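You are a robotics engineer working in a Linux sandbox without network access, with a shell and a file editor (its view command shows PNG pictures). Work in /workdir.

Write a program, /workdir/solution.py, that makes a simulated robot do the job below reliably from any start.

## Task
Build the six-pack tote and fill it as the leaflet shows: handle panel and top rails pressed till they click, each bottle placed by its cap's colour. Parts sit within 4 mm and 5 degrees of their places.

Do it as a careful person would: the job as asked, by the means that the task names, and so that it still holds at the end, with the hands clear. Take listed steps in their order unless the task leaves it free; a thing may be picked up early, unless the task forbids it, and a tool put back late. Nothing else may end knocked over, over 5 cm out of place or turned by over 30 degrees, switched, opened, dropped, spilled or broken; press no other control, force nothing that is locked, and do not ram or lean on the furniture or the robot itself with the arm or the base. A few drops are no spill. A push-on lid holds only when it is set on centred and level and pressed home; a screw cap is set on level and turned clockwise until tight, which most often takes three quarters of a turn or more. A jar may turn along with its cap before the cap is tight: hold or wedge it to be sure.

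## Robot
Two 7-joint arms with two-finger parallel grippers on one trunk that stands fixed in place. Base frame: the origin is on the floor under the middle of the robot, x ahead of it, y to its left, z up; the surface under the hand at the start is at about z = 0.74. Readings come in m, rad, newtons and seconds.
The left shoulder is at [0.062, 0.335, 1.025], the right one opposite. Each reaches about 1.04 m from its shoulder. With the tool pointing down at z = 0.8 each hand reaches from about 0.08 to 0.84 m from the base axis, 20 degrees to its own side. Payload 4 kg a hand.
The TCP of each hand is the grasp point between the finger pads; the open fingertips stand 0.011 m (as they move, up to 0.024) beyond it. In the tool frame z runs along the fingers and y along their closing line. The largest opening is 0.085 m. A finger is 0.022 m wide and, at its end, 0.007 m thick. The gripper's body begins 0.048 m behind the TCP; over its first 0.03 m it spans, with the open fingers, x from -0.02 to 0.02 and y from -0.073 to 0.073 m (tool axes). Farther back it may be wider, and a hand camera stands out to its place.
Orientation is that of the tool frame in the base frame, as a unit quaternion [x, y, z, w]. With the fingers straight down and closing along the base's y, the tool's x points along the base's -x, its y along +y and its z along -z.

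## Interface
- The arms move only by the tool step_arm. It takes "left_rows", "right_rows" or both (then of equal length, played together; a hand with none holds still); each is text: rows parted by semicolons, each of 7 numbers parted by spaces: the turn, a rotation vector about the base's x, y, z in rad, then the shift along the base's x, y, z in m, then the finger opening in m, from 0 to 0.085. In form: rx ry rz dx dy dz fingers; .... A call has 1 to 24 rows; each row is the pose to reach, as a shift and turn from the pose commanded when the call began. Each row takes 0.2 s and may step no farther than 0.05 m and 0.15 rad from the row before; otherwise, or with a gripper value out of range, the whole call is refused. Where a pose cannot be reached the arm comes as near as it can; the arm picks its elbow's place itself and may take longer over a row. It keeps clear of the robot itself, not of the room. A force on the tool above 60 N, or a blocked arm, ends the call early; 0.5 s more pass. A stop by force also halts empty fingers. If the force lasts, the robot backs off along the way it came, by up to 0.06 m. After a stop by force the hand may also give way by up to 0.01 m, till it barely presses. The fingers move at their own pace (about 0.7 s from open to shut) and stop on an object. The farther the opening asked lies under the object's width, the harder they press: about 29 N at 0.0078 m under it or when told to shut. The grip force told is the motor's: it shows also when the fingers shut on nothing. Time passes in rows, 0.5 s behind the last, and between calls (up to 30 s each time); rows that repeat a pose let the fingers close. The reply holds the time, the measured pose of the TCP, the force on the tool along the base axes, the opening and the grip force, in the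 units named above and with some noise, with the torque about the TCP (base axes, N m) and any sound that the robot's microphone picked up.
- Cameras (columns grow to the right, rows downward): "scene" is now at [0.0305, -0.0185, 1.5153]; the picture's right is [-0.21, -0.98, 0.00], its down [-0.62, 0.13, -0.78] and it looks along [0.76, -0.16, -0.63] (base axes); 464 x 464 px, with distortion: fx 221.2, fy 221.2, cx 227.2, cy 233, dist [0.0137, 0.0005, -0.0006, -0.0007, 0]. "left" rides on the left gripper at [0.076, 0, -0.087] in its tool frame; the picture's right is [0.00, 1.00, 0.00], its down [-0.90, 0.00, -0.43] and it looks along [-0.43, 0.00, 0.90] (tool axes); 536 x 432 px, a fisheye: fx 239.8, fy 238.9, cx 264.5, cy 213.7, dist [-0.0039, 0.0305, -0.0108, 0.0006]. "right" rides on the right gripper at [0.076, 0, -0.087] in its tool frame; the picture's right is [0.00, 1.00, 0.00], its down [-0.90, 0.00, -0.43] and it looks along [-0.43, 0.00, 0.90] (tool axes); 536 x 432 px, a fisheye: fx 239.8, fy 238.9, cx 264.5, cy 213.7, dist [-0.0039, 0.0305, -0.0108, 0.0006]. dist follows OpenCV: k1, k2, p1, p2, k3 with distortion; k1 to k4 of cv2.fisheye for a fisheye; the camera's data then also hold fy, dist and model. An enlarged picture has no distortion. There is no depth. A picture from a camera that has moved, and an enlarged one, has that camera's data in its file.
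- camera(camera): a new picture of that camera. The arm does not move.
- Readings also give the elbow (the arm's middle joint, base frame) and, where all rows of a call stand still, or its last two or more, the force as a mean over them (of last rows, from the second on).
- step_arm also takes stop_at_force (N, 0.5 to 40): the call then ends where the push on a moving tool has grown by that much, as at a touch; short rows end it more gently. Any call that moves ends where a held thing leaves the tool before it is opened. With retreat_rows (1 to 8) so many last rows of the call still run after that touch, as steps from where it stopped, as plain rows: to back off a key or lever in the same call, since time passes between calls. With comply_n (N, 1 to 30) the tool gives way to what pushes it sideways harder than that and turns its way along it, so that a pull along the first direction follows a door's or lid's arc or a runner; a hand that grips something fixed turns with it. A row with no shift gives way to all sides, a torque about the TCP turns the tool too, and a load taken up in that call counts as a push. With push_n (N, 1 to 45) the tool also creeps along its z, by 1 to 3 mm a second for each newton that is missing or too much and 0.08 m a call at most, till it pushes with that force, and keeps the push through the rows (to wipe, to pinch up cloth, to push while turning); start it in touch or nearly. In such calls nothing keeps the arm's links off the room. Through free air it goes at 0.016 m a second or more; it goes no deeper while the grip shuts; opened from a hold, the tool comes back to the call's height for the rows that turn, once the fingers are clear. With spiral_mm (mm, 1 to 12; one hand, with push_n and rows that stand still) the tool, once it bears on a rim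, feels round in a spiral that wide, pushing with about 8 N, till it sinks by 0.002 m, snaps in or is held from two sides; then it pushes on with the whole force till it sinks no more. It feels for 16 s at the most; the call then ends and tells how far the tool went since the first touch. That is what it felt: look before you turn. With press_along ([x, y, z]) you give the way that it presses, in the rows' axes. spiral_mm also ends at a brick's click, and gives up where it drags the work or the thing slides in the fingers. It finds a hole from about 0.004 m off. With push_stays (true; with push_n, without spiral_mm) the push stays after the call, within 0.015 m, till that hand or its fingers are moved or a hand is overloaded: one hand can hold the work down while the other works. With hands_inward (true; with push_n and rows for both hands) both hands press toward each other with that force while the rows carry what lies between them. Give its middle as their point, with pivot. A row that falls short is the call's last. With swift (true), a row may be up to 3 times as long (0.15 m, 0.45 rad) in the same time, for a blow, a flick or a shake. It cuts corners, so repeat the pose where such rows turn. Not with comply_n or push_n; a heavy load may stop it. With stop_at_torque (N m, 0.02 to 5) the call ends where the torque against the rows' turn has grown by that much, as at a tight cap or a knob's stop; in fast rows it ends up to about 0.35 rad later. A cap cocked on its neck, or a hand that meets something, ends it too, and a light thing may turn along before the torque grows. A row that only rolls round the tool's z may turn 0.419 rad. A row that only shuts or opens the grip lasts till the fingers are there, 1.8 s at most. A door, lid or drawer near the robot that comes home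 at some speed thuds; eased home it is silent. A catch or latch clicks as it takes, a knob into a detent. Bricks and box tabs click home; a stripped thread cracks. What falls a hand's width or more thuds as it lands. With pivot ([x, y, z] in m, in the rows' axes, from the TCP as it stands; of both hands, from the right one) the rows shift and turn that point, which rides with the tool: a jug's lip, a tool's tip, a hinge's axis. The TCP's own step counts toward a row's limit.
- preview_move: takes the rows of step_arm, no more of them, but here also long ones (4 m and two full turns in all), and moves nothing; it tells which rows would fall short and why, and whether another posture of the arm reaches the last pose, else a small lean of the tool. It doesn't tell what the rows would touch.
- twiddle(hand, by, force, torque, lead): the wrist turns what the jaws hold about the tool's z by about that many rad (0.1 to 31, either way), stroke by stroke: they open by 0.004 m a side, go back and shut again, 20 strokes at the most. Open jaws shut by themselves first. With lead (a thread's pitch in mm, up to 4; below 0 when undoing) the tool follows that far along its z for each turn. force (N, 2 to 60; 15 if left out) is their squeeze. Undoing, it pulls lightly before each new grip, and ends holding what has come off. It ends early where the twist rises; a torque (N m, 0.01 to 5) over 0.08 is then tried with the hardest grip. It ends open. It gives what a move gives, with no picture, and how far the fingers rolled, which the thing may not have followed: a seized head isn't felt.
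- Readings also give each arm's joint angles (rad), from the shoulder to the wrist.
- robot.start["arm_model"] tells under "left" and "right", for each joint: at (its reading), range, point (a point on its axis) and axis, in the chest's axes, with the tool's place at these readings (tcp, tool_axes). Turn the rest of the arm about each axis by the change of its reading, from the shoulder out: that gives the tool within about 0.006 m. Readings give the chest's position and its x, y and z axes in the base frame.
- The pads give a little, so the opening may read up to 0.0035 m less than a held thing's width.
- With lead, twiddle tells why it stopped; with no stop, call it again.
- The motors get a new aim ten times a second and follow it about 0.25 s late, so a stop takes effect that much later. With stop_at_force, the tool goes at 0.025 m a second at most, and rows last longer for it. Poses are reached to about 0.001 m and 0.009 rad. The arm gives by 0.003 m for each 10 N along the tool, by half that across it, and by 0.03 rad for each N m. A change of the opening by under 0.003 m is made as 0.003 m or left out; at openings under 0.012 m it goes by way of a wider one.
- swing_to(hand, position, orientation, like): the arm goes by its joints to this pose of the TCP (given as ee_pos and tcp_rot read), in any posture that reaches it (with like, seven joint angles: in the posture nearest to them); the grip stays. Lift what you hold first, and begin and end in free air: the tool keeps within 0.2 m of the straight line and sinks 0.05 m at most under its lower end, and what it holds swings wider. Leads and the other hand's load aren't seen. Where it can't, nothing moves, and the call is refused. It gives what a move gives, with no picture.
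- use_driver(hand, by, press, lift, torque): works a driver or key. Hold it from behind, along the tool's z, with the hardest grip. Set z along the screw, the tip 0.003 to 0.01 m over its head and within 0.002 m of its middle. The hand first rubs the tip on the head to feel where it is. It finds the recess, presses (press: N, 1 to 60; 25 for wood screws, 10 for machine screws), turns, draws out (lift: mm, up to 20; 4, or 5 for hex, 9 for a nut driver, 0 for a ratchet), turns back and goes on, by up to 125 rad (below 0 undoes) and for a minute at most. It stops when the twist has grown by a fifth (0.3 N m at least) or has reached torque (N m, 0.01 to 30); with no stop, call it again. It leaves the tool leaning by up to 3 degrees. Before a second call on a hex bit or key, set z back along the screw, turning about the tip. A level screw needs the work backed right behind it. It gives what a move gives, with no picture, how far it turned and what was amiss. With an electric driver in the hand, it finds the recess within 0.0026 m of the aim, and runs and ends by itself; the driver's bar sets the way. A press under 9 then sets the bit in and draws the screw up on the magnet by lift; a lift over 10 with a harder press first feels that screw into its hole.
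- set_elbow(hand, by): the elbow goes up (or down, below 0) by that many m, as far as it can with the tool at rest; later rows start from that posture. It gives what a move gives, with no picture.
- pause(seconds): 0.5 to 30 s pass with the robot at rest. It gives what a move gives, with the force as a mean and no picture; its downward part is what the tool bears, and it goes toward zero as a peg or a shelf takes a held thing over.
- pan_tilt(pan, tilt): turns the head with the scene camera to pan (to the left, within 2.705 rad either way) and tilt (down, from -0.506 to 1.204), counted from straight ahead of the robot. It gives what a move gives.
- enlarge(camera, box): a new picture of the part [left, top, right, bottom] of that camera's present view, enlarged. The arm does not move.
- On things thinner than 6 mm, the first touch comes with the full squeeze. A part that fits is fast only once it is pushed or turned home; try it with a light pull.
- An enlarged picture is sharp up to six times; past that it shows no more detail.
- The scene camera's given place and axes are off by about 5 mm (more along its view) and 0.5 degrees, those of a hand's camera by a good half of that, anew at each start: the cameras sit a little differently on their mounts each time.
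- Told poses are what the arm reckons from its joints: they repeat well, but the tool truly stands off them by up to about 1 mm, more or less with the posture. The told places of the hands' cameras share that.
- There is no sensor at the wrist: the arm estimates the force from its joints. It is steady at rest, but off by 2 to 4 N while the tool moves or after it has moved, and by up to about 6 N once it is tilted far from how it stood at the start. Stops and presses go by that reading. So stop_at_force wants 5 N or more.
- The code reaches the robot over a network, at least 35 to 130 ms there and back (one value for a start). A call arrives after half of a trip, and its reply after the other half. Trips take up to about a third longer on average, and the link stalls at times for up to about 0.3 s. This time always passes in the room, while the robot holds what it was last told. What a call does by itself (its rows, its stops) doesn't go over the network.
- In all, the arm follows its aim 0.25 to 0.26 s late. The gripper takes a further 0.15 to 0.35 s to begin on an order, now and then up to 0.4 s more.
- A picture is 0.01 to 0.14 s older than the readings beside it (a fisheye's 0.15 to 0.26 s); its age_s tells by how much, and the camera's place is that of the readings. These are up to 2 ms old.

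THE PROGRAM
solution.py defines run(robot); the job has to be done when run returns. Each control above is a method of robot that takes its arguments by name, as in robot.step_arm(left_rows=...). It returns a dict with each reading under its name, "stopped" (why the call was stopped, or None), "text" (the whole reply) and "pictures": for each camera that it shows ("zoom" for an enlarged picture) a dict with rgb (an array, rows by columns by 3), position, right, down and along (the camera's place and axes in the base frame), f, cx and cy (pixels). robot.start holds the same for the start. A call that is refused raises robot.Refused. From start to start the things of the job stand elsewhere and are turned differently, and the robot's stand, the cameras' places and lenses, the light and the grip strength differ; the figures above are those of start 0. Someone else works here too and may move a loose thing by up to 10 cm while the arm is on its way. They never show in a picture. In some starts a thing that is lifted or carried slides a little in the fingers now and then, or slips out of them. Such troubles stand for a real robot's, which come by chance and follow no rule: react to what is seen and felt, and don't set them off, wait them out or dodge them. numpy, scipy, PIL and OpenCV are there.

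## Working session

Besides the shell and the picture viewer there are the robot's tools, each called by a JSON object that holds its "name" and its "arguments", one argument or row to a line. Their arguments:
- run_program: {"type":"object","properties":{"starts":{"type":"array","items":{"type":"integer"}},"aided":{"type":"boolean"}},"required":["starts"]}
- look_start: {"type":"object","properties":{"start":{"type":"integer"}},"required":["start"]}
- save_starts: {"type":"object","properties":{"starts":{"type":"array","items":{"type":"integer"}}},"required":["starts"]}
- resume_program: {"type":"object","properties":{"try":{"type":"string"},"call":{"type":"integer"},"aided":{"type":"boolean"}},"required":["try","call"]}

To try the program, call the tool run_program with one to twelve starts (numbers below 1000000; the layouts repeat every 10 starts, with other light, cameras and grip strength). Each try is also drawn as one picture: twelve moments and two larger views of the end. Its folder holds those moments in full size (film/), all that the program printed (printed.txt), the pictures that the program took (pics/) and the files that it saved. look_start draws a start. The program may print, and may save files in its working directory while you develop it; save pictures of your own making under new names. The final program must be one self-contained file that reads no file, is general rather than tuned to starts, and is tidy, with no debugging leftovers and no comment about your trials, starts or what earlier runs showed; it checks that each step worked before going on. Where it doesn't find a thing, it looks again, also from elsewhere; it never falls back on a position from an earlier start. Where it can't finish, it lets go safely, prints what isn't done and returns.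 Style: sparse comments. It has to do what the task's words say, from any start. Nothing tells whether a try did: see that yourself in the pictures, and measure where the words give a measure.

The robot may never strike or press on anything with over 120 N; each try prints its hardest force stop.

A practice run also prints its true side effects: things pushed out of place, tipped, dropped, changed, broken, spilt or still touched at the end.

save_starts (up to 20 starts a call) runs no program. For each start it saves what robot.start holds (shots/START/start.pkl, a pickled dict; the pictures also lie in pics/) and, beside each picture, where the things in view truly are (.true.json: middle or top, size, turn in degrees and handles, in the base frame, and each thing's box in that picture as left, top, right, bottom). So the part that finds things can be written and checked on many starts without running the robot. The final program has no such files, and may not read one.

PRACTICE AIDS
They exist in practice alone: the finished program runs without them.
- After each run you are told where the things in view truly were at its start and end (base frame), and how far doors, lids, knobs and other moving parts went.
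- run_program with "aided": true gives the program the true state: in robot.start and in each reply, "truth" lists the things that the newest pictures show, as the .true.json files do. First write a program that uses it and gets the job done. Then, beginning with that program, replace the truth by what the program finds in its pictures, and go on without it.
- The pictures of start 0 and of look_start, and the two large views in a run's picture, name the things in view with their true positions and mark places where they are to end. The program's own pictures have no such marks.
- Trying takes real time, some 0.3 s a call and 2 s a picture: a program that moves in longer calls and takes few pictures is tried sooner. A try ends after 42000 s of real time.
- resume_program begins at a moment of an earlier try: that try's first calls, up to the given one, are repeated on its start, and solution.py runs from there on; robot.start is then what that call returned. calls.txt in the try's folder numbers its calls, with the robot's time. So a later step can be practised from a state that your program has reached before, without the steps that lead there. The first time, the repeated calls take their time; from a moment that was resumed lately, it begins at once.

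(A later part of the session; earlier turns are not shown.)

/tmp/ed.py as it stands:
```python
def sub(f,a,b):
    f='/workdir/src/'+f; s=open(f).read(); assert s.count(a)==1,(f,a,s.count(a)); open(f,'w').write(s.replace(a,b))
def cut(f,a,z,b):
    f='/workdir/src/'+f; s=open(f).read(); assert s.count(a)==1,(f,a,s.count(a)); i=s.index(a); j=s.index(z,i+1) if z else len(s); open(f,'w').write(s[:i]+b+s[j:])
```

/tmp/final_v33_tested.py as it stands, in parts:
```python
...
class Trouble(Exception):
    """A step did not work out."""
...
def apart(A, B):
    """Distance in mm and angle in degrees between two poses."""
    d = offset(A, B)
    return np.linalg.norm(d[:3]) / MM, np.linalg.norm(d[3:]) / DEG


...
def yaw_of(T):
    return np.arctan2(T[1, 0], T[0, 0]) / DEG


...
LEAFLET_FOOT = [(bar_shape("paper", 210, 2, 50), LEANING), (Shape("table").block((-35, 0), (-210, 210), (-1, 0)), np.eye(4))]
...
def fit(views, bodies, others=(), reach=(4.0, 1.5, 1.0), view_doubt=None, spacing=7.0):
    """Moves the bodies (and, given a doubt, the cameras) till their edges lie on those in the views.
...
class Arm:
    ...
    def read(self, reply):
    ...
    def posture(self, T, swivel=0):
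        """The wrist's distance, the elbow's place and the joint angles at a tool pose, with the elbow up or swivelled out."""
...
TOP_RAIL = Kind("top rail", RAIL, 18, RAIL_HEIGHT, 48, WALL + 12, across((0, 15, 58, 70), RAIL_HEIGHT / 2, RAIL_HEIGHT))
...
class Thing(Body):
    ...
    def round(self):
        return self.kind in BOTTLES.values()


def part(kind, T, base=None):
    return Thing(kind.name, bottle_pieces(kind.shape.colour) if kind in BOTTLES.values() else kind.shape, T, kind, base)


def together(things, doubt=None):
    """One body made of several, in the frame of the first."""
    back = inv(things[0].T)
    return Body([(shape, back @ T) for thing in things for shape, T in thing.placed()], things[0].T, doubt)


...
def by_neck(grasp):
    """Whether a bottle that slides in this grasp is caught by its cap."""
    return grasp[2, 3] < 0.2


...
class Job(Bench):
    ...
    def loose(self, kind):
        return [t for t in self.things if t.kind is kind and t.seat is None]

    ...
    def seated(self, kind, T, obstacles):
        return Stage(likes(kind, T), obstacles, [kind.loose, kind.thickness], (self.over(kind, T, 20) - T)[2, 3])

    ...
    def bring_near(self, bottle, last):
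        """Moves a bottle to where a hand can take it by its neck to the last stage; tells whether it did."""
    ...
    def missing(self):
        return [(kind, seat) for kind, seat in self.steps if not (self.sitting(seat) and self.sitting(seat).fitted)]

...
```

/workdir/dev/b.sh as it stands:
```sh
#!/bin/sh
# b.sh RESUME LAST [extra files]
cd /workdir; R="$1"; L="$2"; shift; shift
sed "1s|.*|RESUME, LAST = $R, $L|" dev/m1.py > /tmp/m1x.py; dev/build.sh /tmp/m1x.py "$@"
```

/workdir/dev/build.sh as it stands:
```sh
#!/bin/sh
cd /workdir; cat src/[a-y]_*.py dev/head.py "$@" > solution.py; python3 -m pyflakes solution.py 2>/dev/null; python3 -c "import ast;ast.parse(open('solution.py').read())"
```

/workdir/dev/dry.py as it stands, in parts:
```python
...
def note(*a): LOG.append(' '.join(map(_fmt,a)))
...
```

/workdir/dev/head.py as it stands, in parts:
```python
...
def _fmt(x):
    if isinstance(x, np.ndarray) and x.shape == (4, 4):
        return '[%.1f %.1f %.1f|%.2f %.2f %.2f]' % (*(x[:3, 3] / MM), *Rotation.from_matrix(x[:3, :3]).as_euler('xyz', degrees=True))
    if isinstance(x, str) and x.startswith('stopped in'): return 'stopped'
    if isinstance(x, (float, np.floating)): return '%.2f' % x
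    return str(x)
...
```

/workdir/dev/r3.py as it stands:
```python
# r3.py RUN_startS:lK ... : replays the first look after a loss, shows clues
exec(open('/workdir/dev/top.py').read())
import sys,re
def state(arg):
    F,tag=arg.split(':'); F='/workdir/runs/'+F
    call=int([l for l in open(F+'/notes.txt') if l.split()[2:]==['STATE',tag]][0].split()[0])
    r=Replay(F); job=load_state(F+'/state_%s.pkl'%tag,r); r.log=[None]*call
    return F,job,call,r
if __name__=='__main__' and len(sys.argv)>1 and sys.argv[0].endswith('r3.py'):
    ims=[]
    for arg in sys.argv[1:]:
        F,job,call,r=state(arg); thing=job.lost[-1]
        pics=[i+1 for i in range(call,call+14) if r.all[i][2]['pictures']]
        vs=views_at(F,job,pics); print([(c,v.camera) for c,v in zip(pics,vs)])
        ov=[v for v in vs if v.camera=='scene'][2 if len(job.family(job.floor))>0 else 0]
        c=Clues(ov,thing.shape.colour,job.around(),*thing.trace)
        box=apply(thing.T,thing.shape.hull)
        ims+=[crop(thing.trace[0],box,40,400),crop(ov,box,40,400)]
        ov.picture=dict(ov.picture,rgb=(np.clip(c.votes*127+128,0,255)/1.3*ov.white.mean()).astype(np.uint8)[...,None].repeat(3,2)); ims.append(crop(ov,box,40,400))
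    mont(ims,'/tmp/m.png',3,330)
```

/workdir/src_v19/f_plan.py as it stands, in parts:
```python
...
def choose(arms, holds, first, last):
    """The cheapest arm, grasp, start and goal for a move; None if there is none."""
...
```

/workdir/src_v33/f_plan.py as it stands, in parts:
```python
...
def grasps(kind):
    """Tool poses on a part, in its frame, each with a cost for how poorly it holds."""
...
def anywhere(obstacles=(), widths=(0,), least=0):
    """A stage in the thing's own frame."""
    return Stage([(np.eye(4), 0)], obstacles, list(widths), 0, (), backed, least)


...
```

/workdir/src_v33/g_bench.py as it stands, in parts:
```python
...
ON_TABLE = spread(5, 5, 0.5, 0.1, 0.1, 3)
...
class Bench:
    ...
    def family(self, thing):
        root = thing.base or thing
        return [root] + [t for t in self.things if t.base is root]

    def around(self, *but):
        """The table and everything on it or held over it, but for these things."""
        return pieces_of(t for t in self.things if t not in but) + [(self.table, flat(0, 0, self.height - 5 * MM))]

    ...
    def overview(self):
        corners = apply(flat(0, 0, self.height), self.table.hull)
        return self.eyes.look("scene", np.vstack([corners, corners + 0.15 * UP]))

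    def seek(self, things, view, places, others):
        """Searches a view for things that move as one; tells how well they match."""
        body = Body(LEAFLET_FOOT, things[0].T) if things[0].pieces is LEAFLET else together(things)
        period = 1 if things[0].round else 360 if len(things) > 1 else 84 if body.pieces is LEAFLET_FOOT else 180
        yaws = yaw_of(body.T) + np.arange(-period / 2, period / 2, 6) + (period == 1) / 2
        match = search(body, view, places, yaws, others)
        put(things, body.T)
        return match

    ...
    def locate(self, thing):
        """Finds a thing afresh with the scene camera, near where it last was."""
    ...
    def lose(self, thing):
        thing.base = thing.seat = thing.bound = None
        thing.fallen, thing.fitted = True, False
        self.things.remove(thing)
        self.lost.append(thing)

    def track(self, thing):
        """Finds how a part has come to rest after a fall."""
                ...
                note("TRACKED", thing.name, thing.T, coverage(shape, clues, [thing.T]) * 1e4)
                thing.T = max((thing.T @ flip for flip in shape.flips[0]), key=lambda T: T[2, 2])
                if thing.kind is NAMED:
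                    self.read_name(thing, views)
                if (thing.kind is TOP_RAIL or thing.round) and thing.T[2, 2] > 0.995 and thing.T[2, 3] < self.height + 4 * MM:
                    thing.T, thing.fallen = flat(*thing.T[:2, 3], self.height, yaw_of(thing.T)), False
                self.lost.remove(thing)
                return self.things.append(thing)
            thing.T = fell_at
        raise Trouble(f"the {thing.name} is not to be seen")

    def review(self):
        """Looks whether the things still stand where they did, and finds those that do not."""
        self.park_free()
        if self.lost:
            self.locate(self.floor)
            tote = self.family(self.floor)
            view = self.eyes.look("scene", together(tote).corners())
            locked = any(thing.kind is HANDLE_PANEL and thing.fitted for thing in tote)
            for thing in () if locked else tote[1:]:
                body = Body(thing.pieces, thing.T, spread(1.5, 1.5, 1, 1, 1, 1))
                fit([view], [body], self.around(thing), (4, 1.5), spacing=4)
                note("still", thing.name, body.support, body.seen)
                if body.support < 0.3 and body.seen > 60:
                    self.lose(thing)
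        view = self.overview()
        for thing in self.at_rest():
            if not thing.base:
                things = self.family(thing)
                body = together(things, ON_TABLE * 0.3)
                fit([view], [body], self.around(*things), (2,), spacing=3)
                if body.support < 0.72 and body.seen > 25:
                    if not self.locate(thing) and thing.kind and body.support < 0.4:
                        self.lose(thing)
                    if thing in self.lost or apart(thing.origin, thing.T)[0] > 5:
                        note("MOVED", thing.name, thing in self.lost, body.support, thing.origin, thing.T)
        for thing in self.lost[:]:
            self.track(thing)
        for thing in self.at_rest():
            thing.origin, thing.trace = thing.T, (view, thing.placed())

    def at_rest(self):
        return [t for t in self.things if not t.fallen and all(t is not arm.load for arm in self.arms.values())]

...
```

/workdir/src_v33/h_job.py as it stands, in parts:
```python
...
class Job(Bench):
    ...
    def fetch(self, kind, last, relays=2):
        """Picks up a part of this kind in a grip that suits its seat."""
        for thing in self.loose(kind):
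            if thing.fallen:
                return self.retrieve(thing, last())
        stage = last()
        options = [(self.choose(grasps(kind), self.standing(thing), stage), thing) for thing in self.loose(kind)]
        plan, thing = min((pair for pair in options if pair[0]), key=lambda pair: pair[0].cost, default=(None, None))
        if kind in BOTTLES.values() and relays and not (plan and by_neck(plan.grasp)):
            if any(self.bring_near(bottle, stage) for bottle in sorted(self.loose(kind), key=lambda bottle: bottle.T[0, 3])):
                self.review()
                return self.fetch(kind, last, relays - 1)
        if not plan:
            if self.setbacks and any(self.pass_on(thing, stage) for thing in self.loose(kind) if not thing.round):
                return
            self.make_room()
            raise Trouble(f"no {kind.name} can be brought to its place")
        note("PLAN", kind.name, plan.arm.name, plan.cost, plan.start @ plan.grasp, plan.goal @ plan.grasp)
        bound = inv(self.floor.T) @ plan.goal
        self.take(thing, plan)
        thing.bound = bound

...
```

```bash
cd /workdir; cat > /tmp/e1.py <<'E'
exec(open('/tmp/ed.py').read())
sub('g_bench.py','''        period = 1 if things[0].round else 360 if len(things) > 1 else 84 if body.pieces is LEAFLET_FOOT else 180
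''','''        rack = len(things) > 1 and things[0] is not self.floor
        period = 1 if things[0].round else 360 if rack else 84 if body.pieces is LEAFLET_FOOT else 180
''')
sub('g_bench.py','''            thing.T = fell_at
        raise Trouble(f"the {thing.name} is not to be seen")

''','''            thing.T = fell_at

    def stands(self, thing, view):
        """Follows a thing that has been shifted on the table; tells whether it still stands."""
        things = self.family(thing)
        body = together(things, ON_TABLE * 0.3)
        fit([view], [body], self.around(*things), (2,), spacing=3)
        found = body.support >= 0.72 or body.seen <= 25 or self.locate(thing)
        if not found or apart(thing.origin, thing.T)[0] > 5:
            note("MOVED", thing.name, found, body.support, thing.origin, thing.T)
        return found or not thing.kind or body.support >= 0.4

''')
cut('g_bench.py','''        for thing in self.at_rest():
            if not thing.base:
                things = self.family(thing)''','''        for thing in self.at_rest():
            thing.origin, thing.trace''','''        unseen = [thing for thing in self.at_rest() if not thing.base and not self.stands(thing, view)]
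        for thing in self.lost[:]:
            self.track(thing)
        # What lies under a fallen part shows again once that is taken up.
        for thing in unseen:
            if not self.stands(thing, view):
                self.lose(thing)
                self.track(thing)
        if self.lost and not any(thing.fallen for thing in self.things):
            raise Trouble(f"the {self.lost[0].name} is not to be seen")
''')
sub('h_job.py','''relays and not (plan and by_neck(plan.grasp)):''','''relays and not (plan and by_neck(plan.grasp) and (plan.cost < 2.5 or not self.setbacks)):''')
E
cat /tmp/ed.py; python3 /tmp/e1.py; grep -n "def stands" -A45 src/g_bench.py; grep -n "self.track\|\.review()" src/*.py
```

```text
def sub(f,a,b):
    f='/workdir/src/'+f; s=open(f).read(); assert s.count(a)==1,(f,a,s.count(a)); open(f,'w').write(s.replace(a,b))
def cut(f,a,z,b):
    f='/workdir/src/'+f; s=open(f).read(); assert s.count(a)==1,(f,a,s.count(a)); i=s.index(a); j=s.index(z,i+1) if z else len(s); open(f,'w').write(s[:i]+b+s[j:])
318:    def stands(self, thing, view):
319-        """Follows a thing that has been shifted on the table; tells whether it still stands."""
320-        things = self.family(thing)
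321-        body = together(things, ON_TABLE * 0.3)
322-        fit([view], [body], self.around(*things), (2,), spacing=3)
323-        found = body.support >= 0.72 or body.seen <= 25 or self.locate(thing)
324-        if not found or apart(thing.origin, thing.T)[0] > 5:
325-            note("MOVED", thing.name, found, body.support, thing.origin, thing.T)
326-        return found or not thing.kind or body.support >= 0.4
327-
328-    def review(self):
329-        """Looks whether the things still stand where they did, and finds those that do not."""
330-        self.park_free()
331-        if self.lost:
332-            self.locate(self.floor)
333-            tote = self.family(self.floor)
334-            view = self.eyes.look("scene", together(tote).corners())
335-            locked = any(thing.kind is HANDLE_PANEL and thing.fitted for thing in tote)
336-            for thing in () if locked else tote[1:]:
337-                body = Body(thing.pieces, thing.T, spread(1.5, 1.5, 1, 1, 1, 1))
338-                fit([view], [body], self.around(thing), (4, 1.5), spacing=4)
339-                note("still", thing.name, body.support, body.seen)
340-                if body.support < 0.3 and body.seen > 60:
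341-                    self.lose(thing)
342-        view = self.overview()
343-        unseen = [thing for thing in self.at_rest() if not thing.base and not self.stands(thing, view)]
344-        for thing in self.lost[:]:
345-            self.track(thing)
346-        # What lies under a fallen part shows again once that is taken up.
347-        for thing in unseen:
348-            if not self.stands(thing, view):
349-                self.lose(thing)
350-                self.track(thing)
351-        if self.lost and not any(thing.fallen for thing in self.things):
352-            raise Trouble(f"the {self.lost[0].name} is not to be seen")
353-        for thing in self.at_rest():
354-            thing.origin, thing.trace = thing.T, (view, thing.placed())
355-
356-    def at_rest(self):
357-        return [t for t in self.things if not t.fallen and all(t is not arm.load for arm in self.arms.values())]
358-
359-    def read_cap(self, bottle):
360-        rim = apply(bottle.T, [about(2, a) @ (r * MM, 0, z * MM) for a in np.arange(16) * np.pi / 8 for r, z in ((9, 228), (14, 226))])
361-        view = self.eyes.look("scene", rim)
362-        r, g, b = np.log(view.colours(view.project(rim)) / view.white + 4).mean(0)
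363-        hues = {"yellow": (r + g) / 2 - b, "red": 1.3 * (r - g), "blue": b - r}
src/g_bench.py:345:            self.track(thing)
src/g_bench.py:350:                self.track(thing)
src/h_job.py:614:            self.review()
src/h_job.py:643:        self.review()
src/h_job.py:850:        self.review()
src/h_job.py:909:                self.review()
src/h_job.py:936:            self.review()
```

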